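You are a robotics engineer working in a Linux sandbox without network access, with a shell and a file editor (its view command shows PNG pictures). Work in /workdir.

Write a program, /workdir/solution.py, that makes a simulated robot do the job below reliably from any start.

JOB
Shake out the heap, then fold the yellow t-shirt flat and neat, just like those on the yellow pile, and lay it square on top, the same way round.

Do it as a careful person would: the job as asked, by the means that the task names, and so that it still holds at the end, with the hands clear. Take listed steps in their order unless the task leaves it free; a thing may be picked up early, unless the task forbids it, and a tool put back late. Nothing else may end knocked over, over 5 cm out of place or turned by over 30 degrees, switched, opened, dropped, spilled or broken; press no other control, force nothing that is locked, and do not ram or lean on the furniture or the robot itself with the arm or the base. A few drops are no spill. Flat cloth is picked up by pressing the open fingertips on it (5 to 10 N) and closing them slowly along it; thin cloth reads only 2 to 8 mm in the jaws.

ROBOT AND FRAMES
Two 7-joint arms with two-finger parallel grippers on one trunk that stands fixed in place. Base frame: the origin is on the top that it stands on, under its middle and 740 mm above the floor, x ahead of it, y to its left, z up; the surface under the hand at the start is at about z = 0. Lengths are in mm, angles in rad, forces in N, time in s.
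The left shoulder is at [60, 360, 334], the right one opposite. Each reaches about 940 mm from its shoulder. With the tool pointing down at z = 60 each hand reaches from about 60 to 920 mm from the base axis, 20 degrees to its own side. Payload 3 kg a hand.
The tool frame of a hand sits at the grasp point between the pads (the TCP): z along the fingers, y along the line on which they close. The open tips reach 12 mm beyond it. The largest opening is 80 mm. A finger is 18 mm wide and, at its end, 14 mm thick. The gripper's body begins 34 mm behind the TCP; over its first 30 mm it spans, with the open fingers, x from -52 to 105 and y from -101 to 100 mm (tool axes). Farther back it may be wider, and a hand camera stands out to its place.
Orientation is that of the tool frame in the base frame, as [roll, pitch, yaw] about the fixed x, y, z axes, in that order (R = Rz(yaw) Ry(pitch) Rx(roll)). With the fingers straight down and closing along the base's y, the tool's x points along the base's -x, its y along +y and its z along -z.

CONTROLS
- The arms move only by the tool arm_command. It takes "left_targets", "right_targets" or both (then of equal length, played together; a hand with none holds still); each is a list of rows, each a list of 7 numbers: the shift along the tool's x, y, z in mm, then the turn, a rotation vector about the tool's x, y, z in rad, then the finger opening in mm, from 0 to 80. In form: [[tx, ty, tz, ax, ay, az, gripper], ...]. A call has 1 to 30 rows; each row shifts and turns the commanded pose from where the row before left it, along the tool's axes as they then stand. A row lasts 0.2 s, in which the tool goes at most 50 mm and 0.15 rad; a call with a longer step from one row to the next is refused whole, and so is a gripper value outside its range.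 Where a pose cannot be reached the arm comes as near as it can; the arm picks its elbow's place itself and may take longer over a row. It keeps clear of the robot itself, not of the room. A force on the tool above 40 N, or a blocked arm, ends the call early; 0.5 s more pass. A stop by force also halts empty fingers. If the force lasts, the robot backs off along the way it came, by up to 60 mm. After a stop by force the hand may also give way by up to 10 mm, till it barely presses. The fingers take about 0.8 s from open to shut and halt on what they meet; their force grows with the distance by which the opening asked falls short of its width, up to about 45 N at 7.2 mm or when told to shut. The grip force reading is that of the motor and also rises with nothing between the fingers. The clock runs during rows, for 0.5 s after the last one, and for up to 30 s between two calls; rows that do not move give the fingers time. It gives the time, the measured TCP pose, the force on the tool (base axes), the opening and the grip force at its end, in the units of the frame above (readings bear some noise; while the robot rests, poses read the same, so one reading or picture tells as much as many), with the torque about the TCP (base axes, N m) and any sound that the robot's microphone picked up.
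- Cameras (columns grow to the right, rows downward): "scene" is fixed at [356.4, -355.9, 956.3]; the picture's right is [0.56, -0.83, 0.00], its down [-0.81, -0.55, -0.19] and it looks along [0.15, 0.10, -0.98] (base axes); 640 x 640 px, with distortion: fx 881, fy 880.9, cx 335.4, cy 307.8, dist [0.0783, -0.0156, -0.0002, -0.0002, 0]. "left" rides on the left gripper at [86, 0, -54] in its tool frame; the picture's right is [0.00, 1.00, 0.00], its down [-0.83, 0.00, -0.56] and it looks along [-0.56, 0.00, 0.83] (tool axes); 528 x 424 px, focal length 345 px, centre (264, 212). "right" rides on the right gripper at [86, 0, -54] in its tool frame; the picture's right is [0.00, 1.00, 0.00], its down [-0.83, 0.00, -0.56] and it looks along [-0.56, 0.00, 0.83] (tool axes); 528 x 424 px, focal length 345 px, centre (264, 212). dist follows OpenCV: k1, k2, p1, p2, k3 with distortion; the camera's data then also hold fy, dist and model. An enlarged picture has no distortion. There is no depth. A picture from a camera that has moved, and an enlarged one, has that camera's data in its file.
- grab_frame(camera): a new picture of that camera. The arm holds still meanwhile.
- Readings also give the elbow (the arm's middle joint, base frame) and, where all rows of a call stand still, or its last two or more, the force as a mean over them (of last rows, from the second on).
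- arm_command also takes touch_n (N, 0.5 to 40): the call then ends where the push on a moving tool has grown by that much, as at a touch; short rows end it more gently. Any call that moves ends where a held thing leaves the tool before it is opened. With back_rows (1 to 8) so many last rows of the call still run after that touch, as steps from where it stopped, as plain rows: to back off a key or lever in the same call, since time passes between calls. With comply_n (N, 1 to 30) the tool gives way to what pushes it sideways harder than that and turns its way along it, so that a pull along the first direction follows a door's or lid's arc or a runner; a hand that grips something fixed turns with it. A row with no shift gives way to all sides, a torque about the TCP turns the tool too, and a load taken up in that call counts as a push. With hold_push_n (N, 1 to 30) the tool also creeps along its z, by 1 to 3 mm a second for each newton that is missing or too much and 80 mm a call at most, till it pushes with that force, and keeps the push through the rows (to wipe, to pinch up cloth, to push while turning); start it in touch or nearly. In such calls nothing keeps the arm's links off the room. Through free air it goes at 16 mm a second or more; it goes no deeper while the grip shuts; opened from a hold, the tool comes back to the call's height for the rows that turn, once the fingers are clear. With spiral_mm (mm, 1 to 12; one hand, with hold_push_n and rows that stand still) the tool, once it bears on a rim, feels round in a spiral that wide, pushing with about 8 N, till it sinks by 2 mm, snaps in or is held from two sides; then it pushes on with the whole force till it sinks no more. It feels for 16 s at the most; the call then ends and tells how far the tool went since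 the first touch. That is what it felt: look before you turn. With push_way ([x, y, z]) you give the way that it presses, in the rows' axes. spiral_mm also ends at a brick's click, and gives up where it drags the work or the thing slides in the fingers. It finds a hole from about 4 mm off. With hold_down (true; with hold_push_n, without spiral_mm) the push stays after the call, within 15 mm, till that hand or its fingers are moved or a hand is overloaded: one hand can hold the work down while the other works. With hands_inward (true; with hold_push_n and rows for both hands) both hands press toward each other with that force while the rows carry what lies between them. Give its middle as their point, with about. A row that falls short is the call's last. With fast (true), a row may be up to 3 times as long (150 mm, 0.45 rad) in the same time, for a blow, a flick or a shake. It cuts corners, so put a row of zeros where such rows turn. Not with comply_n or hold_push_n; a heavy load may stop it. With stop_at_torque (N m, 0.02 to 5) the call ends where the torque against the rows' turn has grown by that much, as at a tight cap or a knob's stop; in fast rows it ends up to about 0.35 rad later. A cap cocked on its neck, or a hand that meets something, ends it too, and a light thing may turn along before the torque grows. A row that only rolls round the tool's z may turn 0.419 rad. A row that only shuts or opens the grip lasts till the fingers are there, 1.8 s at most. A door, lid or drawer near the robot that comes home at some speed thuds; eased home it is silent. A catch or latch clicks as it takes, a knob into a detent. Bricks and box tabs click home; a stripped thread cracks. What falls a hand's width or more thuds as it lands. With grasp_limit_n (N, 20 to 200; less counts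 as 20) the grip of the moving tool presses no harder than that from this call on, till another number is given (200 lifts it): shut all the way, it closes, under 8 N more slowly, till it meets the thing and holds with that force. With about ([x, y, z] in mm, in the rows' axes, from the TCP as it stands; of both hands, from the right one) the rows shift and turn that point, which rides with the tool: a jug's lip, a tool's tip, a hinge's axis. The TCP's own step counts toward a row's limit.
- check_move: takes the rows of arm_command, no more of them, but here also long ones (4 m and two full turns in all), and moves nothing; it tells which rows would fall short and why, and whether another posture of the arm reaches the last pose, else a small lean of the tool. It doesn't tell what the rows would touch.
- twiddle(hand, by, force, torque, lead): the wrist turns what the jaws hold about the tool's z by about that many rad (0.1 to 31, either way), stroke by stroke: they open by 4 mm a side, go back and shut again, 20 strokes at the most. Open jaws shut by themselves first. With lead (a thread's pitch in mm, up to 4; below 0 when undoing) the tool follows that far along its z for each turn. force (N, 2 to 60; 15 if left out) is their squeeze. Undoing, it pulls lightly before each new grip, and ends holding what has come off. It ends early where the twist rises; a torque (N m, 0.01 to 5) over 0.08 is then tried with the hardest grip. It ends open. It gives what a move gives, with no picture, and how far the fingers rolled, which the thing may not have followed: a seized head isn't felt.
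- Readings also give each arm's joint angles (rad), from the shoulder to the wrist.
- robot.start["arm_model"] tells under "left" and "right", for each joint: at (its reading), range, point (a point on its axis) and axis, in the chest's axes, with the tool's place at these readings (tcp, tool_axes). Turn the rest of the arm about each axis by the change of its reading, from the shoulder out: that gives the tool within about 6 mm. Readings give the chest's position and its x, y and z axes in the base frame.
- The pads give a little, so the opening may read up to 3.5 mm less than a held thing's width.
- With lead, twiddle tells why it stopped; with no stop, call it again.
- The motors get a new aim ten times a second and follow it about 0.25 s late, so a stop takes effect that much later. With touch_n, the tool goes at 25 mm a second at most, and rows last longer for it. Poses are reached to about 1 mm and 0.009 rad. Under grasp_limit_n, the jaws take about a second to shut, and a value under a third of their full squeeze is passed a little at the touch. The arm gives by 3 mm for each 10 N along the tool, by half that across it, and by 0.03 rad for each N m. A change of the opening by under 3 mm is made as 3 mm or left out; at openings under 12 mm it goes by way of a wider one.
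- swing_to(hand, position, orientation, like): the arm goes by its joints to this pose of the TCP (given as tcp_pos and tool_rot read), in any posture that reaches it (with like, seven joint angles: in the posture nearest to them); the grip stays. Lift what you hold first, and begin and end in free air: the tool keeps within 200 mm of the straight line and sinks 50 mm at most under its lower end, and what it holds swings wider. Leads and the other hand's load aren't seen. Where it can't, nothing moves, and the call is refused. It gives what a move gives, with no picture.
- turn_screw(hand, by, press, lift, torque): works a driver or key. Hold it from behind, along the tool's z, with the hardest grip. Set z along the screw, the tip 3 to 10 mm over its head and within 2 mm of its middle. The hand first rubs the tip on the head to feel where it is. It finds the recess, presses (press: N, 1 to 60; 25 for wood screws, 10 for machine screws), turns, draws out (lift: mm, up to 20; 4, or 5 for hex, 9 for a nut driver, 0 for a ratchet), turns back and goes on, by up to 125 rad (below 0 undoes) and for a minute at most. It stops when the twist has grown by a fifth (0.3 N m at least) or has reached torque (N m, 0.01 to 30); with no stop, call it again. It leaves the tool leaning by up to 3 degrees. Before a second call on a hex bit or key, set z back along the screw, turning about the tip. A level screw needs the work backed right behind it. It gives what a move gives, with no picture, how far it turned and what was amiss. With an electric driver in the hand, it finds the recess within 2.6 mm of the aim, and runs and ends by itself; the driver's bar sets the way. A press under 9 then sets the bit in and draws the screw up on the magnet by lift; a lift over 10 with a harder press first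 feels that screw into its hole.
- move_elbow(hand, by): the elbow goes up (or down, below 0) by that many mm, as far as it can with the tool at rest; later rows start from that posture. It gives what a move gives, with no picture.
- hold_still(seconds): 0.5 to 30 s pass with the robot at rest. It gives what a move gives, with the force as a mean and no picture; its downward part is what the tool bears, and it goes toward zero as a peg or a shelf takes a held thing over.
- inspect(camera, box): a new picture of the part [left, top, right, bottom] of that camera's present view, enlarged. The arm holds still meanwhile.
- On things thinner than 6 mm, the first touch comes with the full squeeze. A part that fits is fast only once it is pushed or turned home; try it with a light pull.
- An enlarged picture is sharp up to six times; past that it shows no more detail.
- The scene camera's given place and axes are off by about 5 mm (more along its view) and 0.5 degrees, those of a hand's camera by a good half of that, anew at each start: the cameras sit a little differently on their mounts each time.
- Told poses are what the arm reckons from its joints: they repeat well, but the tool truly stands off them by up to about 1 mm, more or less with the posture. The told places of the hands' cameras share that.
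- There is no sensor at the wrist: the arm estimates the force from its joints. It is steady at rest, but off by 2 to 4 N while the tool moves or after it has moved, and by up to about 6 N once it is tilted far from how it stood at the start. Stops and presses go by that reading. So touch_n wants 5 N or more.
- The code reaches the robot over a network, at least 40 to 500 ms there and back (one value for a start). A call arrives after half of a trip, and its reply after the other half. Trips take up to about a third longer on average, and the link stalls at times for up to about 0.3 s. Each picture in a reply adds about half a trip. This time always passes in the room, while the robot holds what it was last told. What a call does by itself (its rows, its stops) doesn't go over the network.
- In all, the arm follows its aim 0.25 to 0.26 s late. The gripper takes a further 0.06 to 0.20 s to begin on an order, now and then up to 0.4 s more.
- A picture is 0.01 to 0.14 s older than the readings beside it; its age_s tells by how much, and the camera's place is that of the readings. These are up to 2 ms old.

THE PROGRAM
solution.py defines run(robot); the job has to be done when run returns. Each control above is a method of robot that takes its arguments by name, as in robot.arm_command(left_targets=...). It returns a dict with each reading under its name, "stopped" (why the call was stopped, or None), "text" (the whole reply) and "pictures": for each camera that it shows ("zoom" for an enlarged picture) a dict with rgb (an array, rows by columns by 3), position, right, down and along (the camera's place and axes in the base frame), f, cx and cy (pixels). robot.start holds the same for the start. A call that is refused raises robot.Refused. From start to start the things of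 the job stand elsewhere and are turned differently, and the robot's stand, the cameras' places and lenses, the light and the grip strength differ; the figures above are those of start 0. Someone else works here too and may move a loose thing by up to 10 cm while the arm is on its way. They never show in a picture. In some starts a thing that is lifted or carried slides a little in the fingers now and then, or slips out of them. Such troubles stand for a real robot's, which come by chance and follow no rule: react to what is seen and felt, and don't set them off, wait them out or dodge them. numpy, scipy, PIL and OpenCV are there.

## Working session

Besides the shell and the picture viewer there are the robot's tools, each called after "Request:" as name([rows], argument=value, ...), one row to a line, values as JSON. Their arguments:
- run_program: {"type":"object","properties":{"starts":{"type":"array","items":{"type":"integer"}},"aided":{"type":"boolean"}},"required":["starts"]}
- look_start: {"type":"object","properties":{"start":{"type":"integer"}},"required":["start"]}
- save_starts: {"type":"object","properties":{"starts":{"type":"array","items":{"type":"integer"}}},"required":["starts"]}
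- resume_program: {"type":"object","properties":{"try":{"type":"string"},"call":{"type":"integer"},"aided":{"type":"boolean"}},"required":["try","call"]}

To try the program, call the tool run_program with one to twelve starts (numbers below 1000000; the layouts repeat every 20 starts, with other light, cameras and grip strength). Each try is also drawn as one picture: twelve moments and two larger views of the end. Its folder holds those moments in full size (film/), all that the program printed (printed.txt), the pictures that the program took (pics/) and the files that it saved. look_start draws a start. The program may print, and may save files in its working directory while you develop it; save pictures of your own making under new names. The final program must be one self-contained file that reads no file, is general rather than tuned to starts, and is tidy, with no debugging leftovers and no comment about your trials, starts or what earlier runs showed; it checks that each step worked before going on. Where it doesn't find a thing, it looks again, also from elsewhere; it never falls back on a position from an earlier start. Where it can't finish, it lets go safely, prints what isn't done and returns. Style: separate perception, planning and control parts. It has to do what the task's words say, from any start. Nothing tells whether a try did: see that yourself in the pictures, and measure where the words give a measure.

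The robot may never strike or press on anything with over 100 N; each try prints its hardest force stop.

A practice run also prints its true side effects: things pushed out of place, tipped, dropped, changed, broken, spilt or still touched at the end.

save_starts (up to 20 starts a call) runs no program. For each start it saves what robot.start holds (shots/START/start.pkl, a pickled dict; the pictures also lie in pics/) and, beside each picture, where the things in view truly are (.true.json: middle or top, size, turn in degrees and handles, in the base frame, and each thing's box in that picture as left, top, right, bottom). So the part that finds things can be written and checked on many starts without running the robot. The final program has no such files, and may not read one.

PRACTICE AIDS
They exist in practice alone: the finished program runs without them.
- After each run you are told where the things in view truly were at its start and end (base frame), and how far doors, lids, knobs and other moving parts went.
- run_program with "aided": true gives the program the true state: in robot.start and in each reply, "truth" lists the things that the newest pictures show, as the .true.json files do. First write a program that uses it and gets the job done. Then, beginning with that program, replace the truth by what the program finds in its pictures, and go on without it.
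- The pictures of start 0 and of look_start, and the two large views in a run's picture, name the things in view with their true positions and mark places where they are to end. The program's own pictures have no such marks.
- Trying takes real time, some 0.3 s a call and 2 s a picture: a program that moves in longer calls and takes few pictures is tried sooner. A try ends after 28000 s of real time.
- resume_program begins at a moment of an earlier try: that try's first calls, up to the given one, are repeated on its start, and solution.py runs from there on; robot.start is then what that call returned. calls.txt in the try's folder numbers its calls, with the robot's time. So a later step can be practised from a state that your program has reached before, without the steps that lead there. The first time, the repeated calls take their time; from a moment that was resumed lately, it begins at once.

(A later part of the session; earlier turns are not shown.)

```bash
cd /workdir; cat src/b_see.py
```

```text
# ---------------------------------------------------------------- perception

MAP_X, MAP_Y = (-120, 760), (-820, 160)
MAP_ORIGIN = np.array([MAP_X[0], MAP_Y[0]], float)


def plan_view(picture, z):
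    """The picture laid out on the plane at height z: one pixel a millimetre, column = x, row = y."""
    x, y = np.meshgrid(np.arange(*MAP_X), np.arange(*MAP_Y))
    rays = np.dstack([x, y, np.full(x.shape, z)]) - picture["position"]
    scale = picture["f"] / np.maximum(rays @ picture["along"], 1e-6)
    u, v = picture["cx"] + scale * (rays @ picture["right"]), picture["cy"] + scale * (rays @ picture["down"])
    return cv2.remap(np.ascontiguousarray(picture["rgb"]), u.astype("f4"), v.astype("f4"), cv2.INTER_LINEAR)


def disc(radius):
    return cv2.getStructuringElement(cv2.MORPH_ELLIPSE, (2 * radius + 1, 2 * radius + 1))


def points_of(mask):
    return np.argwhere(mask)[:, ::-1] + MAP_ORIGIN


def channels(view):
    return cv2.split(cv2.GaussianBlur(view, (0, 0), 0.8).astype("f4") + 1)


def yellow(view):
    r, g, b = channels(view)
    return ((np.minimum(r, g) - b) / np.maximum(r, g) > 0.3) & (r > 0.9 * g) & (g > 18)


def red(view):
    r, g, b = channels(view)
    return (r > 1.7 * g) & (r > 1.7 * b) & (r > 35)


class Patch:
    """A connected piece of yellow cloth in a plan view."""

    def __init__(self, contour, view):
        self.view = view
        self.mask = cv2.drawContours(np.zeros(view.shape[:2], "u1"), [contour], 0, 1, -1)
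        self.inside = points_of(self.mask)
        self.area = len(self.inside)
        self.outline = contour[:, 0] + MAP_ORIGIN
        self.rim = self.outline[::3]
        self.normals = unit(np.roll(self.outline, 7, 0) - np.roll(self.outline, -7, 0))[::3, ::-1] * [1, -1]

    def near(self, point):
        return self.inside[norm(self.inside - point) < 40]

    def inward(self, point):
        """The direction from an outline point into the cloth."""
        return unit(self.near(point).mean(0) - point)

    def farthest_from(self, point):
        return self.outline[norm(self.outline - point).argmax()]

    def extreme(self, way):
        return self.outline[(self.outline @ way).argmax()]

    def corners(self):
        return cv2.approxPolyDP(cv2.convexHull(self.outline.astype("f4")), 6, True)[:, 0]

    def prints(self, least=900):
        """A frame for each red flower that shows. Its green leaves lie on the side away from the collar."""
        blooms = cv2.morphologyEx((red(self.view) * self.mask).astype("u1"), cv2.MORPH_CLOSE, disc(4))
        _, _, stats, centres = cv2.connectedComponentsWithStats(blooms)
        r, g, _ = channels(self.view)
        greenness, frames = (g / r)[self.mask > 0], []
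        for centre in centres[1:][stats[1:, cv2.CC_STAT_AREA] > least] + MAP_ORIGIN:
            round_it = norm(self.inside - centre) < 58
            weights = round_it * np.maximum(0, greenness - np.median(greenness[round_it]) - 0.08)
            frames.append(Frame(centre, heading(weights @ (centre - self.inside))))
        return frames


def cloth_patches(picture, z, without=None):
    """The pieces of yellow cloth in a picture, the largest first."""
    view = plan_view(picture, z)
    mask = (yellow(view) | red(view)).astype("u1")
    if without is not None:
        mask[without > 0] = 0
    mask = cv2.morphologyEx(cv2.morphologyEx(mask, cv2.MORPH_CLOSE, disc(2)), cv2.MORPH_OPEN, disc(3))
    contours, _ = cv2.findContours(mask, cv2.RETR_EXTERNAL, cv2.CHAIN_APPROX_NONE)
    return [Patch(c, view) for c in sorted(contours, key=cv2.contourArea, reverse=True) if cv2.contourArea(c) > 8000]


def polyline(corners, step):
    """Evenly spaced points along a line of corners, and the normals to its right."""
    points, normals = [], []
    for a, b in zip(corners[:-1], corners[1:]):
        count = max(1, round(norm(b - a) / step))
        points += [a + (b - a) * (k + 0.5) / count for k in range(count)]
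        normals += [unit(b - a)[::-1] * [1, -1]] * count
    return np.array(points), np.array(normals)


class Pattern:
    """An outline that is the same on both sides, given by its left half from the lower end to the collar."""

    def __init__(self, *half):
        half = np.array(half, float)
        self.corners = np.vstack([half * [1, -1], half[-2::-1]])
        self.points, self.normals = polyline(self.corners, 6)
        self.along, self.across = self.points.T
        self.middle = (half[0] + half[-1]) / 2


FLAT = Pattern((0, 0), (0, 150), (255, 152), (242, 192), (331, 247), (427, 50), (416, 25), (414, 0))
FOLDED = Pattern((-108, 0), (-105, 86), (92, 89), (108, 50), (99, 25), (97, 0))
FAR_PART = FLAT.across < 60
BODY_PART = FAR_PART & ((FLAT.along < 200) | (FLAT.across > -75))
FAR_SLEEVE, FAR_HEM = FLAT.corners[4], FLAT.corners[1]
NECKLINE = np.array([(-14, -10), (-30, -7), (-45, 3), (-58, 17), (-66, 33)], float)  # from the collar's tip, on the front


class Fit(Frame):
    """A pattern, or the part of it that shows, laid over a patch of cloth."""

    def __init__(self, patch, pattern, part, middle, angle):
        self.patch, self.pattern = patch, pattern
        for tolerance in (16, 12, 10, 8, 7, 7):
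            super().__init__(middle - turning(angle) @ pattern.middle, angle)
            points, normals = self.place(pattern.points), self.way(pattern.normals)
            targets, gaps = self.gaps()
            weights = np.exp(-0.5 * (gaps / tolerance) ** 2) * part
            rates = np.column_stack([normals, ((points - middle) * normals[:, ::-1] * [1, -1]).sum(1) / 200])
            step = np.linalg.solve((rates.T * weights) @ rates + np.eye(3), (rates.T * weights) @ ((targets - points) * normals).sum(1))
            middle, angle = middle + step[:2], angle + np.degrees(step[2] / 200)
        self.matches = np.exp(-0.5 * (gaps / 9) ** 2)
        self.quality = self.matches[part].mean()

    def gaps(self):
        """For each pattern point, the nearest outline point that faces the same way, and how far off it is."""
        turned_away = self.way(self.pattern.normals) @ self.patch.normals.T < 0.8
        distances = norm(self.place(self.pattern.points)[:, None] - self.patch.rim) + 1000 * turned_away
        return self.patch.rim[distances.argmin(1)], distances.min(1)


def best_fit(patch, pattern, part, guess, slack, twist=20):
    """The best fit within this distance and angle of a guessed frame."""
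    fits, middle = [], guess.place(pattern.middle)
    for angle in guess.angle + np.arange(-twist, twist + 1, 4):
        frame = Frame(middle, angle)
        points = frame.place(pattern.points[part] - pattern.middle)
        i, j = np.nonzero(frame.way(pattern.normals[part]) @ patch.normals.T > 0.95)
        votes, xs, ys = np.histogram2d(*(patch.rim[j] - points[i]).T, bins=slack // 2, range=[(-slack, slack)] * 2)
        x, y = np.unravel_index(cv2.GaussianBlur(votes, (0, 0), 1.5).argmax(), votes.shape)
        fits.append(Fit(patch, pattern, part, middle + (xs[x] + 2, ys[y] + 2), angle))
    return max(fits, key=lambda fit: fit.quality)


def diagonal_shirt(patch, hem, sleeve, side):
    """The shirt, if it lies stretched from this hem corner (on its left for side 1, else -1) to the opposite sleeve."""
    angle = heading(sleeve - hem) + 50 * side
    part = (side * FLAT.across > -60) & (FLAT.along > 20)
    shirt = best_fit(patch, FLAT, part, Frame(hem - turning(angle) @ (10, 145 * side), angle), 50)
    note('diag', side, shirt.origin, shirt.angle, shirt.quality, shirt.matches[part & (FLAT.along > 385)].mean())
    return shirt if shirt.quality > 0.6 and shirt.matches[part & (FLAT.along > 385)].mean() > 0.58 else None


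def outermost(frame, patch, way, low, high):
    """The outline point, in this frame, that lies farthest one way, of those from low to high on the other axis."""
    rim = frame.local(patch.outline)
    sideways = rim @ np.abs(way)[::-1]
    rim = rim[(low < sideways) & (sideways < high)]
    if not len(rim):
        raise Setback("the shirt's edge is not where it should be")
    return rim[(rim @ way).argmax()]


def collar_tip(shirt):
    return outermost(shirt, shirt.patch, (1, 0), -85, -5)


def shows_front(shirt):
    """Whether the flower shows, or the dark line of the deeper neckline that only the front has."""
    light = cv2.GaussianBlur(shirt.patch.view[..., :2].astype("f4").sum(2), (0, 0), 0.7)
    starts = collar_tip(shirt) + np.array(list(product(range(-8, 13), range(-12, 9))))[:, None]
    darkness = []
    for twist in (-10, 0, 10):
        points, normals = polyline(NECKLINE @ turning(twist).T, 2)
        inner, line, outer = (map_coordinates(light, (shirt.place(starts + points + aside * normals) - MAP_ORIGIN).T[::-1], order=1)
                              for aside in (-3.5, 0, 3.5))
        darkness.append(np.clip(np.minimum(inner, outer) / (line + 1) - 1, -0.05, 0.12).mean(0).max())
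    note('neckline', round(1000 * max(darkness)), 'red', int((red(shirt.patch.view) * shirt.patch.mask).sum()))
    return max(darkness) > 0.057 or bool(shirt.patch.prints(least=100))


class Lay:
    """The shirt as it lies with its left side folded in."""

    def __init__(self, patch, guess):
        self.shirt = shirt = best_fit(patch, FLAT, FAR_PART, guess, 70)
        note('fit', guess.local(shirt.origin), shirt.angle, shirt.quality)
        if shirt.quality < 0.45:
            raise Setback("the shirt does not lie flat")
        self.flatness = shirt.matches[BODY_PART].mean()
        self.sleeve, self.hem = patch.extreme(shirt.way((0.35, -1))), patch.extreme(shirt.way((-1, -1)))
        self.sleeve_off, self.hem_off = shirt.place(FAR_SLEEVE) - self.sleeve, shirt.place(FAR_HEM) - self.hem
        along, across = np.array([outermost(shirt, patch, (0, 1), a - 12, a + 12) for a in range(30, 381, 50)]).T
        self.fold = np.poly1d(np.polyfit(along, across, 1))
        self.crooked = np.abs(across - self.fold(along)).max()
        note('edge', across, 'body', self.flatness, 'sleeve', norm(self.sleeve_off), 'hem', norm(self.hem_off), 'crooked', self.crooked)


class Packet(Frame):
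    """A folded shirt as a rectangle round the frame's origin; its collar points about this way."""

    def __init__(self, patch, about):
        core = cv2.morphologyEx(patch.mask, cv2.MORPH_OPEN, disc(25))
        centre, _, angle = cv2.minAreaRect(points_of(core if core.any() else patch.mask).astype("f4"))
        super().__init__(centre, about + wrap(angle - about, 90))
        along, across = self.local(patch.outline).T
        if np.ptp(along) < 120 or np.ptp(across) < 120:
            raise Setback("the shirt is no packet")
        right, left = (np.median(across[(side * across > 0) & (abs(along) < 0.35 * np.ptp(along))]) for side in (-1, 1))
        fold, top = np.median(along[(along < 0) & (abs(across) < 0.3 * np.ptp(across))]), along.max()
        self.origin = self.place(((fold + top) / 2, (left + right) / 2))
        self.length, self.width = top - fold, left - right
        self.sticks_out = max(fold - along.min(), across.max() - left, right - across.min())
        self.fullness = patch.area / (self.length * self.width)
        note('packet', self.origin, self.angle, 'size', self.length, self.width, 'out', self.sticks_out, 'full', self.fullness)


def end_corners(packet, patch, along, across):
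    """For each hand, a point this far inside its corner of the end that is not the collar's."""
    return {h: patch.extreme(packet.way((-1, side))) + packet.way((along, -side * across)) for h, side in zip(HANDS, (-1, 1))}


class Pile(Frame):
    """The top one of the folded shirts, round its middle."""
    TOP = 42.0
    SIZE = np.array([229.0, 189.0])

    def corners(self):
        return self.place([(-110, -90), (115, -90), (115, 92), (-110, 92)])

    def box(self):
        low, high = self.corners().min(0), self.corners().max(0)
        return low[0], high[0], low[1], high[1], self.TOP

    def hides(self, picture, z):
        """What the pile covers of that picture's plan view at height z."""
        eye = picture["position"]
        shadow = [eye[:2] + (self.corners() - eye[:2]) * (eye[2] - z) / (eye[2] - h) for h in (0, self.TOP)]
        mask = np.zeros((MAP_Y[1] - MAP_Y[0], MAP_X[1] - MAP_X[0]), "u1")
        return cv2.dilate(cv2.fillConvexPoly(mask, cv2.convexHull((np.vstack(shadow) - MAP_ORIGIN).astype("i4")), 1), disc(10))


def find_pile(picture):
    fits = [best_fit(patch, FOLDED, FOLDED.along < np.inf, flower, 16)
            for patch in cloth_patches(picture, Pile.TOP - 2) for flower in patch.prints()]
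    best = max(fits, key=lambda fit: fit.quality, default=None)
    note('pile', [(f.origin, f.angle, f.quality) for f in fits])
    return Pile(best.origin, best.angle) if best and best.quality > 0.6 else None


def find_stacked(picture, aim):
    """The flower that lies nearest to this frame, and how far the cloth under it reaches beyond a pile that lies there."""
    flowers = [(flower, patch) for patch in cloth_patches(picture, Pile.TOP + 20) for flower in patch.prints()]
    if not flowers:
        raise Setback("the packet's front does not show")
    flower, patch = min(flowers, key=lambda found: norm(found[0].origin - aim.origin))
    return flower, (np.abs(aim.local(patch.outline)) - Pile.SIZE / 2).max()
```

```bash
cd /workdir; cat src/c_plan.py
```

```text
# ---------------------------------------------------------------- planning

SHOULDER = {"left": np.array([60.0, 360.0, 334.0]), "right": np.array([60.0, -360.0, 334.0])}
SURVEY = pose((430, -240), 500, 0, 34)
PILE_VIEWS = (pose((250, -550), 380, 0, 34), pose((300, -620), 520, 0, 26))
PARK = pose((480, 230), 420, -30)
POSTURES = {"left": [0.3, -0.38, 0.0, 2.24, 0.0, 1.28, -0.22], "right": [0.11, -0.14, 0.11, 1.76, 0.15, 2.09, 0.25]}
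# What stands round the free part of the table: x from, x to, y from, y to, height.
SURROUNDINGS = np.array([(740, 900, -900, 400, 900), (528, 740, -175, 250, 40), (542, 740, -175, 250, 80),
                         (557, 740, -175, 250, 130), (575, 740, -175, 250, 270), (105, 370, 28, 260, 28),
                         (-100, 95, 45, 260, 110), (-60, 55, -55, 55, 140), (450, 640, -740, -525, 52),
                         (-60, 135, -440, -280, 400)], float)
# The corners of a hand's body, then its fingertips; and balls (x, y, z, radius) that fill hand and wrist. Tool axes.
HAND_POINTS = np.array([(x, y, z) for z in (-34, -80) for x, y in ((105, 25), (105, -25), (32, 100), (32, -100), (-32, 100),
                                                                    (-32, -100), (-52, 0), (0, 50), (0, -50))]
                       + [(x, y, 10) for x in (-9, 9) for y in (-32, 32)], float)
HAND_BALLS = np.array([(0, 0, -260, 42), (0, 0, -207, 45), (0, 0, -160, 47), (0, 0, -115, 42), (0, -68, -66, 30),
                       (0, 0, -66, 40), (0, 68, -66, 30), (82, 0, -56, 24)], float)
UPPER_ARM, FOREARM = 326.0, 393.0
WRIST_MIDDLE = {"left": -45.0, "right": 45.0}
ELBOW_OUT = {"left": 0.3, "right": 0.0}
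TRAVEL_HEIGHT = 300.0

LAY = Frame((450, -378), 125)  # where the open shirt is laid, from the middle of its hem
TURNED = Frame((320, -352), 30)  # where the packet is laid face up, from the middle of its cross fold
ASIDE = Frame((440, -335), 5)  # the middle of a packet that is taken back from the pile
WIDTH = 186.0  # of the folded shirt
LENGTH = 220.0  # from the collar's tips to the cross fold
# From the middle of the shirt to a side fold, by the distance from the hem. The lower half, which ends
# up underneath, is a little narrower: it stays hidden, and its wider flaps stay shut when the packet hangs.
SIDE_FOLD = np.poly1d([0.036, 83.5])
PATS = [(-40, -62), (-40, 0), (-40, 62), (0, 35), (0, -35), (35, -62), (35, 62)]  # from the middle of the packet
SHOULDER_HOLD, HEM_HOLD = 100.0, 72.0  # from the middle of the shirt to the pinches that make that fold


def on_tool(poses, points):
    return poses[:, None, :3] + points @ tool_axes(poses).transpose(0, 2, 1)


def arm_shape(hand, poses):
    """For each pose: how far the wrist is from the shoulder, and balls that stand for the arm with its elbow up."""
    shoulder, fingers = SHOULDER[hand], tool_axes(poses)[:, :, 2]
    flange = poses[:, :3] - 207 * fingers
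    radial = unit((flange - shoulder) * [1, 1, 0])
    toward = straight = square_to(fingers, radial)
    side = np.cross([0, 0, 1], radial)
    aloft = [0, 0, 1] + ELBOW_OUT[hand] * side
    for _ in range(3):
        out = square_to(fingers, toward)
        wrist = flange - 88 * out
        span, way = norm(wrist - shoulder)[:, None], unit(wrist - shoulder)
        part = np.clip((UPPER_ARM ** 2 - FOREARM ** 2 + span ** 2) / (2 * span), -UPPER_ARM, UPPER_ARM)
        height, up = np.sqrt(UPPER_ARM ** 2 - part ** 2), square_to(way, aloft)
        elbow = shoulder + part * way + height * up
        toward = flange - elbow - 82 * unit(height * way + (span - part) * up)
        toward += straight * np.maximum(0, 50 - (toward * straight).sum(1))[:, None]
    bulge = wrist - 88 * np.sign(shoulder[1]) * np.cross(out, fingers)
    links = np.concatenate([np.linspace(shoulder - 70 * side, shoulder + 70 * side, 3, axis=1), np.linspace(shoulder, elbow, 4, axis=1)[:, 1:],
                            np.linspace(elbow, wrist, 6, axis=1)[:, 1:], np.linspace(bulge, bulge + 0.4 * (elbow - wrist), 3, axis=1),
                            on_tool(poses, HAND_BALLS[:, :3])], axis=1)
    return span[:, 0], links


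ARM_RADII = np.array([62] * 6 + [58, 55, 52, 50, 50, 47, 38, 30] + list(HAND_BALLS[:, 3]))


def arm_gap(left, right):
    return (norm(left[..., :, None, :] - right[..., None, :, :]) - ARM_RADII[:, None] - ARM_RADII).min((-1, -2))


class Planner:
    """Chooses hand poses that the arms reach and that keep clear of the room and of each other.
    A strain is how much of a safety margin a pose uses up; at 1 nothing of it is left."""

    def __init__(self):
        self.pile = None

    def own_strain(self, hand, poses):
        span, links = arm_shape(hand, poses)
        x, y, z = np.hstack([links[:, 9:16], on_tool(poses, HAND_POINTS)]).transpose(2, 0, 1)
        boxes = np.vstack([SURROUNDINGS] + ([self.pile.box()] if self.pile else [])).T[:, :, None, None]
        room = np.max([boxes[0] - x, x - boxes[1], boxes[2] - y, y - boxes[3], z - boxes[4]], axis=0).min(0)
        room[:, :7] -= ARM_RADII[9:16]
        room = np.minimum(room.min(1), z[:, :-4].min(1))
        return np.maximum(0, np.column_stack([(275 - span) / 45, (span - 675) / 32, (12 - room) / 13])), links

    @staticmethod
    def pair_strain(left, right):
        return np.maximum(0, (62 - arm_gap(left, right)) / 54)

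    def pinches(self, wishes, level=2.0):
        """Grips for wishes (point, heading to close along, liked yaw or None) by hand; and their cost."""
        best = {}
        for hand, (point, closing, liked) in wishes.items():
            bearing = heading(point - SHOULDER[hand][:2])
            middle, poses, costs = bearing + WRIST_MIDDLE[hand], [], []
            for swerve, half_turn, pitch in product(range(-75, 91, 15), (0, 180), range(-36, 37, 6)):
                yaw = middle + wrap(closing - 90 + swerve + half_turn - middle)
                if abs(yaw - middle) < 152 and (liked is None or abs(yaw - liked) < 95):
                    poses.append(touching(point, level, yaw, pitch))
                    costs.append(abs(swerve) + 0.5 * abs(pitch) + 0.3 * abs(yaw - (bearing if liked is None else liked)))
            strain, links = self.own_strain(hand, np.array(poses))
            costs = costs + 80 * (strain ** 2).sum(1) + 1000 * (strain.max(1) > 1)
            order = np.argsort(costs)[:50]
            best[hand] = np.array(poses)[order], costs[order], links[order]
        if len(best) == 2:
            strain = self.pair_strain(best["left"][2][:, None], best["right"][2][None])
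            costs = best["left"][1][:, None] + best["right"][1] + 80 * strain ** 2 + 1000 * (strain > 1)
            picks = dict(zip(HANDS, np.unravel_index(costs.argmin(), costs.shape)))
        else:
            picks = {h: 0 for h in best}
        if costs.min() > 1000:
            raise Setback("no way to reach %s" % [np.round(wish[0]).tolist() for wish in wishes.values()])
        return {h: best[h][0][k] for h, k in picks.items()}, costs.min()

    def side_by_side(self, frame, points, level, lean, scoop=0.0):
        """Grips close together that shut along this frame, moved along it as far as the left arm's reach calls for.
        The right hand leans this much away from its base. At a thick edge, the scoop angle sets the outer fingers down on the table."""
        for swerve, shift in [(0, 0), (6, 0)] + [(12, shift) for shift in range(0, 50, 5)]:
            left, right = (points[h] + frame.way((shift, 0)) for h in HANDS)
            grips = dict(left=touching(left, level, frame.angle - 270 + swerve, -22, -scoop),
                         right=touching(right, level, frame.angle - 90, lean, scoop))
            if self.own_strain("left", grips["left"][None])[0].max() < 0.8:
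                return grips
        raise Setback("the left hand cannot reach its corner")

    def pats(self, frame, spots, level):
        """Legs that press the right hand's open fingertips down to this level on both sides of each spot."""
        legs = []
        for spot in spots:
            low = self.pinches({"right": (frame.place(spot), frame.angle, frame.angle - 90)}, level)[0]["right"]
            high = moved(low, z=45)
            legs += [dict(right=high, speed=400, open=80, exact=True), *steady([dict(right=low, speed=120), dict(right=low, rows=2), dict(right=high)])]
        return legs

    def tracks(self, now, opening, legs):
        """Poses and finger openings, row by row, for legs: poses by hand, with 'speed' in mm/s,
        'rows' at least, 'open' in mm, and 'exact' or 'steady' where the hands may not lean to make room
        at the leg's end or on the way there."""
        hands = [h for h in HANDS if any(h in leg for leg in legs)]
        track, openings, exact = {h: [now[h]] for h in HANDS}, {h: [opening[h]] for h in hands}, []
        for leg in legs:
            change = {h: leg[h] - track[h][-1] if h in leg else np.zeros(6) for h in HANDS}
            step = leg.get("speed", 240.0) * 0.2
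            turn = np.clip(step / 6, 8, 18)
            count = int(np.ceil(max(leg.get("rows", 1), *(max(norm(c[:3]) / step, norm(c[3:]) / turn) for c in change.values()))))
            for h in HANDS:
                track[h] += [track[h][-1] + change[h] * k / count for k in range(1, count + 1)]
            for h in hands:
                openings[h] += [leg["open"] if h in leg and "open" in leg else openings[h][-1]] * count
            exact += ["steady" in leg] * (count - 1) + ["steady" in leg or "exact" in leg]
        return self.leant({h: np.array(t[1:]) for h, t in track.items()}, hands, np.array(exact)), {h: o[1:] for h, o in openings.items()}

    def leant(self, track, hands, exact):
        """The tracks of these hands, leant smoothly and no more than reach and room call for."""
        shape = (len(exact), len(hands), 2)
        resting = {h: arm_shape(h, track[h])[1] for h in HANDS if h not in hands}

        def poses(leans):
            return {h: track[h] + np.pad(leans[:, k], ((0, 0), (4, 0))) for k, h in enumerate(hands)}

        def strains(leans):
            own = {h: self.own_strain(h, p) for h, p in poses(leans).items()}
            links = dict(resting, **{h: o[1] for h, o in own.items()})
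            return np.column_stack([o[0] for o in own.values()] + [self.pair_strain(links["left"], links["right"])])

        def cost(flat):
            leans = flat.reshape(shape)
            strain = 4000 * (strains(leans) ** 2).sum(1)
            nudges = 0.02 * np.eye(2 * len(hands)).reshape(-1, *shape[1:])
            slope = np.column_stack([(4000 * (strains(leans + n) ** 2).sum(1) - strain) / 0.02 for n in nudges]).reshape(shape)
            steps = np.diff(leans, axis=0, prepend=0)
            slope += 2 * leans - 2 * 15 * np.diff(steps, axis=0, append=0)
            return strain.sum() + (leans ** 2).sum() + 15 * (steps ** 2).sum(), slope.ravel()

        leans = np.zeros(shape)
        if strains(leans)[~exact].any():
            limits = np.repeat(np.where(exact, 0.0, 55.0), 2 * len(hands))
            leans = minimize(cost, leans.ravel(), jac=True, method="L-BFGS-B", bounds=list(zip(-limits, limits)),
                             options=dict(maxiter=40, ftol=1e-4)).x.reshape(shape)
        worst = strains(leans)
        worst[:, -1] *= 0.7
        note('  plan', len(exact), 'strain', worst.max(0), 'at', worst.max(1).argmax(), 'lean', np.abs(leans).max((0, 2)))
        if worst[2:].max(initial=0) > 1.3:
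            raise Setback("no room for the arms")
        return poses(leans)

    def carry(self, source, levels, target, length, inset):
        """A grip on a packet's cross fold, and legs that peel the packet up by it and lay it into another frame.
        The fingers trail behind the hand, or the corners would swing under. Sideways the hand keeps one lean from
        first to last, the least that the arm needs: a change would set the packet askew."""
        plans, forward = [], (source.way((1, 0)), target.way((1, 0)))
        for trail, pitch in product((20, 14, 8), range(0, 43, 3)):
            spot = source.place((inset - length / 2, 0))
            grip, upright = (touching(spot, levels[0] + 8, source.angle - 90, pitch, scoop) for scoop in (9.0, 0.0))
            lift = [tipped(moved(upright, forward[0] * min(1.4 * rise, 185), rise), forward[0], -min(20, rise / 3)) for rise in (16, 40, 80, 120, 200)]
            lay = [tipped(touching(target.place((HOLD - length / 2 + back, 0)), levels[1] + 14 + rise, target.angle - 90, pitch),
                          forward[1], -trail * min(1, rise / length)) for back, rise in laying(length - HOLD, DRAG)]
            hanging = [pose(p, TRAVEL_HEIGHT, *p[3:]) for p in (lift[-1], lay[0])]
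            legs = ([dict(right=p) for p in lift + hanging[:1]] + route("right", *hanging, speed=200) + [dict(right=lay[0]), dict(right=lay[0], rows=4)]
                    + [dict(right=p, speed=130) for p in lay[1:]])
            off = moved(lay[-1], -24 * forward[1], 50)
            strains = self.own_strain("right", np.array([grip, off] + [leg["right"] for leg in legs]))[0]
            plans.append((max(strains.max(), 0.8), pitch - 2 * trail, grip, steady(legs), strains))
        strain, pitch, grip, legs, strains = min(plans, key=lambda plan: plan[:2])
        note('carry plan', strain, pitch, grip, legs[-8]['right'], legs[-1]['right'], strains.argmax(0), strains.max(0))
        if strain > 1.25:
            raise Setback("no way to carry the packet")
        return {"right": grip}, legs


HOLD = 26.0  # from a packet's cross fold to the fingers that have gathered it
DRAG = 45.0


def laying(length, drag):
    """How far back from its end, and how high, a hand goes that lays down what hangs this long and drags it straight."""
    return [(min(share, 1) * (length + 10) + drag * share ** 0.5, share * length) for share in (1.08, 0.92, 0.6, 0.4, 0.2, 0.08, 0.0)]


def steady(legs):
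    return [dict(leg, steady=True) for leg in legs]


def raised(poses, z, **options):
    return dict({h: moved(p, z=z) for h, p in poses.items()}, **options)


def shaking(leg, stroke):
    high = {h: leg[h] for h in HANDS if h in leg}
    low = raised(high, -stroke)
    return [dict(low, speed=745), low, dict(high, speed=745), high] * 2


def route(hand, start, goal, speed=600, **options):
    """Legs that take a hand round its shoulder to a pose, turning early."""
    centre = SHOULDER[hand][:2]
    polar = np.array([[heading(p[:2] - centre), norm(p[:2] - centre)] for p in (start, goal)])
    legs = []
    for share in (1 / 3, 2 / 3, 1):
        bearing, radius = polar[0] + share * (polar[1] - polar[0])
        p = start + min(1, 1.5 * share) * (goal - start)
        p[:2] = centre + radius * direction(bearing)
        legs.append({hand: p, "speed": speed, **options})
    return legs


def line_heading(pair):
    return 90 + wrap(heading((pair["left"] - pair["right"])[:2]) - 90)


def hoisting(grips, top, speed=350, shift=(0, 0)):
    """Legs that lift cloth with both hands and turn it about their middle into a pair of poses."""
    legs = [dict({h: moved(p, shift, 180) for h, p in grips.items()}, speed=speed)]
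    pairs = legs[0], top
    axes, spans = [line_heading(pair) for pair in pairs], [norm((pair["left"] - pair["right"])[:2]) for pair in pairs]
    count = 1 + int(abs(axes[1] - axes[0]) / 20)
    for share in np.arange(1, count + 1) / count:
        left, right = (pairs[0][h] + share * (top[h] - pairs[0][h]) for h in HANDS)
        middle, half = (left[:2] + right[:2]) / 2, direction(np.interp(share, (0, 1), axes)) * np.interp(share, (0, 1), spans) / 2
        left[:2], right[:2] = middle + half, middle - half
        legs.append(dict(left=left, right=right, speed=speed))
    return legs


def tip_wish(cloth, tip, inset):
    inward = cloth.inward(tip)
    return tip + inset * inward, heading(inward) + 90, None


def trailing_path(grips):
    """Hangs the cloth from the right hand, shakes it, and trails it down in a line that ends at the far right."""
    top, line = dict(right=pose((340, -130), 640, 35, -10), speed=500), Frame((560, -430), 127)
    start = pose(line.place((500, 0)), 530, 35)
    return [raised(grips, 220, speed=400), top, *shaking(top, 145), dict(right=start, speed=300), dict(right=start, rows=2),
            dict(right=pose(line.place((40, 0)), 40, 0), speed=300), dict(right=pose(line.origin, 25, 0))]


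def spreading_path(grips):
    """Hangs the cloth between two tips, shakes it, and lays it down trailing away from the robot."""
    line, span = Frame((265, -228), 115), min(norm((grips["left"] - grips["right"])[:2]), 485)
    turn = line.angle - line_heading(grips)
    yaws = dict(left=np.clip(grips["left"][3] + turn, -110, -20), right=np.clip(grips["right"][3] + turn, -70, 110))

    def pair(out, z, **options):
        return dict({h: pose(line.place((side * span / 2, -out)), z, yaws[h]) for h, side in zip(HANDS, (1, -1))}, **options)

    return hoisting(grips, pair(150, 450)) + shaking(pair(150, 450), 120) + [pair(295, 320), pair(295, 320, rows=2), pair(100, 127), pair(0, 30)]


def turning_path(grips, hem_across, span):
    """Shakes the shirt, which hangs from a shoulder (left hand) and a point of the hem this far from its middle,
    and lays it down turned over. The side beyond the hands falls on top as a fold."""
    turn = LAY.angle - line_heading(grips)

    def pair(z, back, tip=0.0, **options):
        left, right = SHOULDER_HOLD - back, max(hem_across - back, -165)
        length = np.sqrt(span ** 2 - (left - right) ** 2)
        places = dict(left=(max(388, 12 + length), left), right=(max(388 - length, 12), right))
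        return dict({h: tipped(pose(LAY.place(places[h]), z, grips[h][3] + turn), LAY.way((0, -1)), tip * (h == "left")) for h in HANDS}, **options)

    top = pair(530, 215)
    return [top, *shaking(top, 120), pair(400, 400), pair(400, 400, rows=3), pair(328, 395), pair(292, 317), pair(245, 250),
            pair(185, 160, 5), pair(125, 88, 10), pair(65, 33, 15), pair(24, 0, 15, speed=150)]


def arch(grips, way, travels, rise):
    """Poses that take each grip in an arch this way by its travel, to land a little higher; and how far along each is."""
    for share in np.array([6, 15, 30, 45, 60, 75, 90, 105, 120, 135, 150, 162, 172, 180, 180]) / 180:
        out, up = (1 - np.cos(np.pi * share)) / 2, 0.9 * np.sin(np.pi * share)
        yield share, {h: moved(p, way * travels[h] * out, (travels[h] / 2 + 8) * up + rise * share) for h, p in grips.items()}


def far_fold(lay, inset):
    """For each hand: where to pinch the far side, how to pull it smooth, and how far to take it over.
    Most of the pull slides the whole shirt, and the near fold with it."""
    shirt, pull = lay.shirt, min(norm(lay.sleeve_off), 35)
    points = dict(left=lay.sleeve + shirt.way((-13, 9 + inset)), right=lay.hem + shirt.way((16, inset)))
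    pulls = dict(left=pull * unit(lay.sleeve_off), right=np.zeros(2))
    ends = {h: shirt.local(points[h] + pulls[h]) for h in HANDS}
    return points, pulls, {h: max(40, 2 * (lay.fold(along) - 0.75 * pull - 2 * SIDE_FOLD(along) - across)) for h, (along, across) in ends.items()}


def side_folding_path(grips, way, pulls, travels):
    """Draws each grip aside by its pull, which smooths the cloth, and folds it over."""
    legs = []
    for share, poses in arch({h: moved(p, pulls[h]) for h, p in grips.items()}, way, travels, 12):
        poses = {h: tipped(pose(p, p[2], p[3], p[4] * max(0, 1 - 2 * share)), -way, 18 * max(0, 2 * share - 1)) for h, p in poses.items()}
        legs.append(dict(poses, speed=260 if legs else 100))
    return legs


def halving_path(grips, strip, travels):
    """Takes the hem over to the collar. Both hands bow and lean away from the right arm's base as they pass it."""
    legs, lack = [], max(0, 250 - (grips["right"][:2] - SHOULDER["right"][:2]) @ strip.way((0, -1)))
    for share, poses in arch(grips, strip.way((1, 0)), travels, 24):
        away = np.sin(np.pi * share ** 2)
        leans = dict(left=5 * share ** 2 - 9 * away, right=7 * away - share ** 2)
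        legs.append(dict({h: pose(p[:2] + strip.way((0, -lack * away)), p[2], p[3], p[4] + leans[h]) for h, p in poses.items()},
                         speed=260 if legs else 100))
    return steady(legs)


def flipping_path(grips, length):
    """Hangs the packet from the ends of its cross fold and lays it down with its other side up."""
    turn, span = TURNED.angle + 90 - line_heading(grips), norm((grips["left"] - grips["right"])[:2]) + 3

    def pair(back, rise, **options):
        return dict({h: pose(TURNED.place((back + 18, side * span / 2)), 28 + rise, grips[h][3] + turn, grips[h][4])
                     for h, side in zip(HANDS, (1, -1))}, **options)

    first, *rest = laying(length - 18, 15)
    hoist = hoisting(grips, pair(120, length + 30), 220, 35 * direction(line_heading(grips)))
    return steady(hoist + [pair(*first), pair(*first, rows=3)] + [pair(*step, speed=150) for step in rest])
```

```bash
cd /workdir; cat src/d_control.py
```

```text
# ---------------------------------------------------------------- control

class Arms:
    """Moves the hands through poses and keeps their last readings."""

    def __init__(self, robot):
        self.robot = robot
        self.readings = robot.start
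        self.opening = {h: 80.0 if self.width(h) > 20 else 0.0 for h in HANDS}
        self.angles = {h: np.zeros(3) for h in HANDS}
        self._read_angles()

    def _read_angles(self):
        for hand in HANDS:
            axes = Rotation.from_euler("xyz", self.readings[hand + "_tool_rot"]).as_matrix()
            angles = Rotation.from_matrix(axes @ FINGERS_DOWN).as_euler("ZYX", degrees=True)
            angles[0] = self.angles[hand][0] + wrap(angles[0] - self.angles[hand][0])
            self.angles[hand] = angles

    def width(self, hand):
        return self.readings[hand + "_gripper_width"]

    def pose(self, hand):
        return np.array([*self.readings[hand + "_tcp_pos"], *self.angles[hand]])

    def poses(self, hands=HANDS):
        return {h: self.pose(h) for h in hands}

    def _send(self, rows, **options):
        try:
            self.readings = self.robot.arm_command(**{h + "_targets": r for h, r in rows.items()}, **options)
        except self.robot.Refused as refusal:
            self._read_angles()
            raise Setback(str(refusal)) from None
        for hand in rows:
            self.opening[hand] = rows[hand][-1][6]
        if self.readings["stopped"]:
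            self._read_angles()
            raise Setback(self.readings["stopped"])

    def play(self, tracks, openings):
        """Runs the hands along tracks, which hold one pose for each row."""
        for first in range(0, len(next(iter(tracks.values()))), 30):
            rows, goals = {}, {}
            for h, track in tracks.items():
                poses = np.vstack([self.pose(h), track[first:first + 30]])
                back = tool_axes(poses[:-1]).transpose(0, 2, 1)
                shifts = (back @ np.diff(poses[:, :3], axis=0)[:, :, None])[:, :, 0]
                turns = Rotation.from_matrix(back @ tool_axes(poses[1:])).as_rotvec()
                rows[h] = np.column_stack([shifts, turns, openings[h][first:first + 30]])
                goals[h], self.angles[h] = poses[-1], poses[-1, 3:]
            fast = any(norm(r[:, :3]).max() > 49.9 or norm(r[:, 3:6]).max() > 0.149 for r in rows.values())
            self._send({h: r.tolist() for h, r in rows.items()}, **({"fast": True} if fast else {}))
            for h, goal in goals.items():
                off = Rotation.from_euler("xyz", self.readings[h + "_tool_rot"]).inv() * Rotation.from_matrix(tool_axes(goal))
                if norm(self.pose(h)[:3] - goal[:3]) > 15 or off.magnitude() > 0.06:
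                    self._read_angles()
                    raise Setback("the %s hand fell short" % h)

    def restore_posture(self, hand, goal, joints):
        """Brings an arm whose elbow has drifted back to these joint angles."""
        if np.abs(np.subtract(self.readings[hand + "_joint angles"], joints)).max() > 0.35:
            try:
                self.readings = self.robot.swing_to(hand=hand, position=goal[:3].tolist(), like=joints,
                                                    orientation=Rotation.from_matrix(tool_axes(goal)).as_euler("xyz").tolist())
            except self.robot.Refused:
                return
            self.angles[hand] = goal[3:]
            self._read_angles()

    def pinch(self, grips, push, least):
        """Presses the open fingertips, which stand just over these poses, on the cloth and closes them along it.
        Fingers that meet the bare table on both sides of a narrow tip close just above it."""
        def still(opening, lift=0):
            return [0, 0, -lift, 0, 0, 0, opening]

        opening = self.opening[next(iter(grips))]
        for _ in range(3):
            with suppress(Setback):
                self._send({h: [still(opening)] * 5 for h in grips}, hold_push_n=push)
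            if all(self.readings[h + "_ft_force"] @ tool_axes(p)[:, 2] < 3 - push for h, p in grips.items()):
                break
        bare = [h for h in grips if self.pose(h)[2] < table_height(grips[h]) + 1.2]
        pressed = [h for h in grips if h not in bare]
        if bare:
            self._send({h: [still(opening, 3), still(0)] for h in bare})
        if pressed:
            try:
                self._send({h: [still(opening / 2), still(0)] for h in pressed}, hold_push_n=push)
            except Setback:
                self._send({h: [still(0, 1), still(0)] for h in pressed})
        for hand in grips:
            if self.width(hand) < least:
                raise Miss("the %s hand caught too little cloth" % hand)

    def tauten(self, longest):
        """Draws the hands apart until the cloth between them pulls, and tells how far apart they then are."""
        def line():
            return (self.pose("left") - self.pose("right"))[:3]

        count = int(np.clip((longest - norm(line())) / 5, 1, 30))
        with suppress(Setback):
            self._send({h: [[*(step * unit(line()) @ tool_axes(self.pose(h))), 0, 0, 0, 0]] * count
                        for h, step in zip(HANDS, (2.5, -2.5))}, touch_n=6.0)
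        note('taut', norm(line()))
        if min(self.width(h) for h in HANDS) < 1.0:
            raise Setback("the shirt has slipped out")
        return norm(line())

    def picture(self, camera):
        return self.robot.grab_frame(camera=camera)["pictures"][camera]


class Handling:
    """Planned moves of the hands: to look, to take hold and to let go."""

    def __init__(self, arms, planner):
        self.arms, self.planner = arms, planner

    def move(self, *legs):
        self.arms.play(*self.planner.tracks(self.arms.poses(), self.arms.opening, legs))

    def _rising(self):
        low = {h: pose(p, TRAVEL_HEIGHT, p[3]) for h, p in self.arms.poses().items() if p[2] < TRAVEL_HEIGHT - 20}
        return ([dict(low, speed=550)] if low else []), dict(self.arms.poses(), **low)

    def view_from(self, place):
        legs, now = self._rising()
        for hand, goal in (("left", PARK), ("right", place)):
            if norm(now[hand] - goal) > 8:
                legs += route(hand, now[hand], goal, open=80)
        self.move(*legs, dict(right=place, exact=True))
        self.arms.restore_posture("left", PARK, POSTURES["left"])
        if place is SURVEY:
            self.arms.restore_posture("right", SURVEY, POSTURES["right"])
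        return self.arms.picture("right")

    def take(self, grips, opening, push=6.0, least=1.0):
        note('grips', grips)
        legs, now = self._rising()
        for hand in reversed([h for h in HANDS if h in grips]):
            legs += route(hand, now[hand], moved(grips[hand], z=TRAVEL_HEIGHT), open=opening)
        legs.append(raised(grips, 90, speed=550))
        self.move(*legs, *(dict({h: backed(p, gap) for h, p in grips.items()}, exact=True) for gap in (32, 6)))
        self.arms.pinch(grips, push, least)

    def let_go(self, hands, opening, way=None):
        """Opens the fingers and lifts them away; given a way, they brush the gathered cloth down toward it first."""
        here = self.arms.poses(hands)
        off = here if way is None else {h: moved(p, 24 * way, 14) for h, p in here.items()}
        self.move(dict(here, open=opening, exact=True), dict(off, speed=120, exact=True), raised(off, 80, speed=200))

    def clear(self):
        """Lets go of whatever is held, low over the table, and raises the hands."""
        high = {h: pose(p, 120, p[3]) for h, p in self.arms.poses().items() if p[2] > 120 and 1 < self.arms.width(h) < 15}
        with suppress(Setback):
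            if high:
                self.move(high)
        with suppress(Setback):
            self.arms.play({h: np.array([p] * 2) for h, p in self.arms.poses().items()}, {h: [40.0] * 2 for h in HANDS})
        for lift in (60, 370):
            with suppress(Setback):
                self.move(dict({h: moved(p, z=np.clip(370 - p[2], 0, lift)) for h, p in self.arms.poses().items()}, speed=400))
```

```bash
cd /workdir; cat src/e_job.py; cat src/dev.py
```

```text
# ---------------------------------------------------------------- the job

TIME_LIMIT = 2400.0


class Job:
    """Each step looks at the shirt, does one thing to it and names the step that comes next."""

    def __init__(self, robot):
        self.arms, self.planner = Arms(robot), Planner()
        self.hands = Handling(self.arms, self.planner)
        self.misses = self.stackings = self.rejects = 0
        self.lays, self.was_face_down, self.on_print = [], False, None
        self.far_ways = cycle([(10, 40), (65,)])

    def run(self):
        step, trouble = self.begin, "it would not open out"
        for _ in range(300):
            if step is None:
                return
            if step in (self.begin, self.stretch_out) and self.arms.readings["t"] > TIME_LIMIT:
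                break
            try:
                note('STEP', step.__name__)
                step, self.misses = step(), 0
            except Setback as setback:
                note('SETBACK', str(setback)[:150])
                trouble, self.misses = str(setback), self.misses + 1
                self.hands.clear()
                if not isinstance(setback, Miss) or self.misses > 4:
                    step, self.misses = self.begin, 0
        self.hands.clear()
        print("Not done: the shirt does not lie folded and square on the pile. Last trouble:", trouble)

    def deeper(self):
        """How much farther in from the cloth's edge to pinch, after pinches that caught nothing."""
        return 5.0 * self.misses

    def look_at_pile(self):
        for place in PILE_VIEWS:
            pile = find_pile(self.hands.view_from(place))
            if pile:
                self.planner.pile = pile
                return
        if not self.planner.pile:
            raise Setback("the pile is not in view")

    def loose_cloth(self, places):
        """The largest piece of yellow cloth beside the pile, from the first of these places that shows one."""
        for place in places:
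            picture = self.hands.view_from(place)
            for patch in cloth_patches(picture, 4.0, self.planner.pile.hides(picture, 4.0)):
                return patch
        return None

    def survey(self, name):
        cloth = self.loose_cloth([SURVEY])
        if not cloth:
            raise Setback("the shirt is not in view")
        note('look', name, cloth.area)
        return cloth

    def take(self, wishes, opening, level=2.0):
        grips, _ = self.planner.pinches(wishes, level)
        self.hands.take(grips, opening)
        return grips

    def hang(self, grips):
        self.hands.move(*trailing_path(grips))
        self.hands.let_go(["right"], 40)
        return self.stretch_out

    def hang_by(self, cloth, tips):
        """Hangs the cloth up by the one of these tips that is the most pointed and the easiest to reach."""
        def effort(tip):
            try:
                return len(cloth.near(tip)) / 25 + self.planner.pinches({"right": tip_wish(cloth, tip, 25)})[1] / 2
            except Setback:
                return np.inf

        return self.hang(self.take({"right": tip_wish(cloth, min(tips, key=effort), 25 + self.deeper())}, 40))

    def turn_by(self, shirt, hem, hem_across):
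        """Takes the shirt by this point of its hem and by the shoulder above, pulls it taut and turns it over."""
        across = np.clip(collar_tip(shirt)[1], -58, -48) + 53 - SHOULDER_HOLD
        shoulder = shirt.place(outermost(shirt, shirt.patch, (1, 0), across - 3, across + 3) - (18 + self.deeper(), 0))
        axis = line_heading(dict(left=shoulder, right=hem))
        grips = self.take(dict(left=(shoulder, axis + 90, axis - 180), right=(hem, axis + 90, axis - 180 * (axis > 100))), 40)
        self.hands.move(*hoisting(grips, turning_path(grips, hem_across, min(norm(shoulder - hem) - 5, 355))[0]))
        self.hands.move(*turning_path(grips, hem_across, self.arms.tauten(410) - 4))
        self.hands.let_go(HANDS, 30)
        return self.fold_sides

    def carry(self, source, levels, target, length):
        grips, legs = self.planner.carry(source, levels, target, length, 18 + self.deeper())
        self.hands.take(grips, 60, 8.0, 3.0)
        self.hands.move(*legs)
        if self.arms.width("right") < 1.0:
            raise Setback("the packet has slipped out")
        self.hands.let_go(["right"], 26, target.way((-1, 0)))

    def begin(self):
        self.hands.clear()
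        self.look_at_pile()
        self.stackings = 0
        return self.shake_out

    def shake_out(self):
        cloth = self.loose_cloth([SURVEY, *PILE_VIEWS])
        if not cloth:
            return self.lift_off_pile
        note('look heap', cloth.area)
        return self.hang_by(cloth, cloth.corners())

    def lift_off_pile(self):
        """Feels for the shirt on the pile, spot by spot."""
        pile = self.planner.pile
        spot = pile.place([(20, 0), (-55, -45), (70, 45), (70, -45), (-55, 45)][self.misses])
        return self.hang(self.take({"right": (spot, pile.angle, pile.angle - 90)}, 50, Pile.TOP + 10))

    def stretch_out(self):
        """What hung lowest is a corner of the shirt. Once both ends of the trail are corners, it is spread between them."""
        cloth = self.survey('cone')
        held = cloth.extreme(direction(-55))
        lowest = cloth.farthest_from(held)
        note('length', norm(lowest - held))
        if norm(lowest - held) < 455:
            return self.hang_by(cloth, [lowest])
        grips = self.take({"left": tip_wish(cloth, lowest, 24 + self.deeper()), "right": tip_wish(cloth, held, 20 + self.deeper())}, 40)
        self.hands.move(*spreading_path(grips))
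        self.hands.let_go(HANDS, 40)
        return self.open_out

    def open_out(self):
        """With a hem corner at the right end, the shirt can be taken by that and the shoulder above it."""
        cloth = self.survey('diag')
        left, right = cloth.extreme(direction(115)), cloth.extreme(direction(-65))
        shirt = diagonal_shirt(cloth, right, left, -1)
        if shirt:
            self.lays, self.was_face_down = [], False
            return self.turn_by(shirt, right + (22 + self.deeper()) * cloth.inward(right), 125)
        if diagonal_shirt(cloth, left, right, 1):
            return self.hang_by(cloth, [left])
        return self.hang_by(cloth, [cloth.extreme(direction(degrees)) for degrees in next(self.far_ways)])

    def fold_sides(self):
        """Turns the shirt over until it lies smooth and face down with its near side folded; then folds the far side."""
        cloth = self.survey('line')
        lay = Lay(cloth, LAY)
        shirt, patience = lay.shirt, 1 + 0.12 * len(self.lays)
        face_down = not shows_front(shirt) and not self.was_face_down
        flaws = ((1 - lay.flatness) / 0.17, norm(lay.sleeve_off) / 46, norm(lay.hem_off) / 14, lay.crooked / 6,
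                 abs(lay.fold(0) - SIDE_FOLD(0)) / 14, abs(lay.fold(400) - SIDE_FOLD(400)) / 13)
        note('flaws', face_down, flaws, max(flaws) / patience)
        if not face_down or max(flaws) > patience:
            if len(self.lays) > 6 or max(self.lays[-2:] + [lay.flatness]) < 0.55 and len(self.lays) > 1:
                return self.hang_by(cloth, [shirt.place(collar_tip(shirt))])
            hem = outermost(shirt, cloth, (-1, 0), -HEM_HOLD - 3, -HEM_HOLD + 3) + (22 + self.deeper(), 0)
            step = self.turn_by(shirt, shirt.place(hem), HEM_HOLD)
            self.lays.append(lay.flatness)
            self.was_face_down = face_down
            return step
        points, pulls, travels = far_fold(lay, 8 + self.deeper())
        note('far fold', pulls, travels)
        grips = self.take({h: (p, shirt.angle + 90, shirt.angle - 180) for h, p in points.items()}, 28)
        self.hands.move(*side_folding_path(grips, shirt.way((0, 1)), pulls, travels))
        self.hands.let_go(HANDS, 24, shirt.way((0, 1)))
        return self.fold_in_half

    def fold_in_half(self):
        cloth = self.survey('strip')
        strip = Packet(cloth, LAY.angle)
        if abs(strip.width - WIDTH) > 30 or strip.length < 405 or strip.sticks_out > 25:
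            raise Setback("the sides are not folded straight")
        opening = 34.0
        grips = self.planner.side_by_side(strip, end_corners(strip, cloth, 11 + self.deeper(), 12), 2.0, 18)
        travels = {h: 2 * (strip.length / 2 - LENGTH - strip.local(p[:2])[0]) - opening - 12 for h, p in grips.items()}
        note('half fold', travels)
        self.hands.take(grips, opening)
        try:
            self.hands.move(*halving_path(grips, strip, travels))
            self.hands.let_go(HANDS, 22, strip.way((1, 0)))
        except Setback as e:
            note('SOFT', str(e))
            self.hands.clear()
        return self.turn_face_up

    def turn_face_up(self):
        cloth = self.survey('packet')
        packet = Packet(cloth, LAY.angle)
        if abs(packet.length - LENGTH) > 30 or abs(packet.width - WIDTH) > 28:
            raise Setback("the shirt is not folded in half")
        grips = self.planner.side_by_side(packet, end_corners(packet, cloth, 13 + self.deeper(), 14), 8.0, 22, 6.0)
        self.hands.take(grips, 50, 8.0, 4.3)
        self.hands.move(*flipping_path(grips, packet.length))
        self.hands.let_go(HANDS, 26, TURNED.way((-1, 0)))
        return self.stack

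    def stack(self):
        self.look_at_pile()
        cloth = self.survey('turned')
        packet, flowers = Packet(cloth, TURNED.angle), cloth.prints()
        if not flowers:
            raise Setback("the packet's front does not show")
        flaws = (*np.abs((packet.length, packet.width) - Pile.SIZE - 4) / 21, packet.sticks_out / 17,
                 abs(packet.local(flowers[0].origin)[1]) / 20, (1 - packet.fullness) / 0.13)
        note('neat', flaws)
        if max(flaws) > 1 + 0.1 * self.rejects:
            self.rejects += 1
            raise Setback("the packet is not neat")
        self.on_print = Frame(flowers[0].local(packet.origin), packet.angle - flowers[0].angle), packet.length
        note('flower', packet.local(flowers[0].origin), flowers[0].angle - packet.angle)
        self.carry(packet, (0, Pile.TOP), self.aim(), packet.length)
        self.stackings += 1
        with suppress(Setback):
            self.hands.move(*self.planner.pats(self.aim(), PATS, Pile.TOP + 10))
        return self.inspect

    def aim(self):
        return Frame(self.planner.pile.place((7, 0)), self.planner.pile.angle)

    def inspect(self):
        if self.loose_cloth([SURVEY]):
            raise Setback("the packet is not on the pile")
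        flower, overhang = find_stacked(self.hands.view_from(PILE_VIEWS[0]), self.aim())
        note('look stacked')
        relative, length = self.on_print
        packet = Frame(flower.place(relative.origin), flower.angle + relative.angle)
        offset, twist = self.aim().local(packet.origin), wrap(packet.angle - self.aim().angle)
        note('stacked', offset, twist, overhang)
        if np.abs(offset).max() + 1.5 * abs(twist) < 22 and overhang < 22:
            return None
        if self.stackings > 2 or norm(offset) > 60 or abs(twist) > 35:
            raise Setback("the packet does not lie square")
        self.carry(packet, (Pile.TOP, 0), ASIDE, length)
        return self.stack


def run(robot):
    Job(robot).run()


import time as _t, json as _j, traceback as _tb
_log=open('log.txt','w'); _log.write(_t.strftime('%H:%M:%S\n'))
def _f(x):
    if isinstance(x,dict): return '{'+' '.join(f'{k}:{_f(v)}' for k,v in x.items())+'}'
    if isinstance(x,(list,tuple,np.ndarray)): return '['+' '.join(_f(v) for v in x)+']'
    if isinstance(x,(float,np.floating)): return '%.0f'%x if abs(x)>=20 else '%.2f'%x
    return str(x)
def note(*a):
    _log.write(' '.join(_f(x) for x in a)+'\n'); _log.flush()
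class _Spy:
    def __init__(s,r): s._r=r; s.start=r.start; s.Refused=r.Refused; s.n=0; s.t0=_t.time()
    def __getattr__(s,name):
        def call(**kw):
            r=getattr(s._r,name)(**kw); s.n+=1
            if 'left_tcp_pos' in r:
                hs=[h for h in HANDS if h+'_targets' in kw] or HANDS
                note(' #%d t=%.1f/%d'%(s.n,r['t'],_t.time()-s.t0),'PUSH' if 'hold_push_n' in kw else '' if name=='arm_command' else name,*[f"{h[0]}{_f(r[h+'_tcp_pos'])} w{r[h+'_gripper_width']} F{np.round(r[h+'_ft_force']).astype(int).tolist()} q3={r[h+'_joint angles'][2]:.1f} e{_f(r[h+'_elbow'])}" for h in hs],(r['stopped'] or '')[:110],*[l[:200] for l in r['text'].split('\n') if 'out of reach' in l or 'sound' in l or 'heard' in l])
            elif 'truth' in r:
                T=r['truth']; T=T['things'] if isinstance(T,dict) else T
                for t in T:
                    if t['name']=='yellow t-shirt': note(' #%d TRUE'%s.n,kw.get('camera'),t.get('own_corners'),t.get('neck'),t.get('lies_open'),t.get('top_z'),'box',t.get('corners'))
            elif name=='grab_frame': note(' #%d PIC'%s.n,kw['camera'])
            return r
        return call
_run=run
def run(robot):
    try: _run(_Spy(robot))
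    except Exception as e:
        note('EXC',_tb.format_exc()[-600:]); print('EXC',repr(e)[:150])
TIME_LIMIT = 520.0
```

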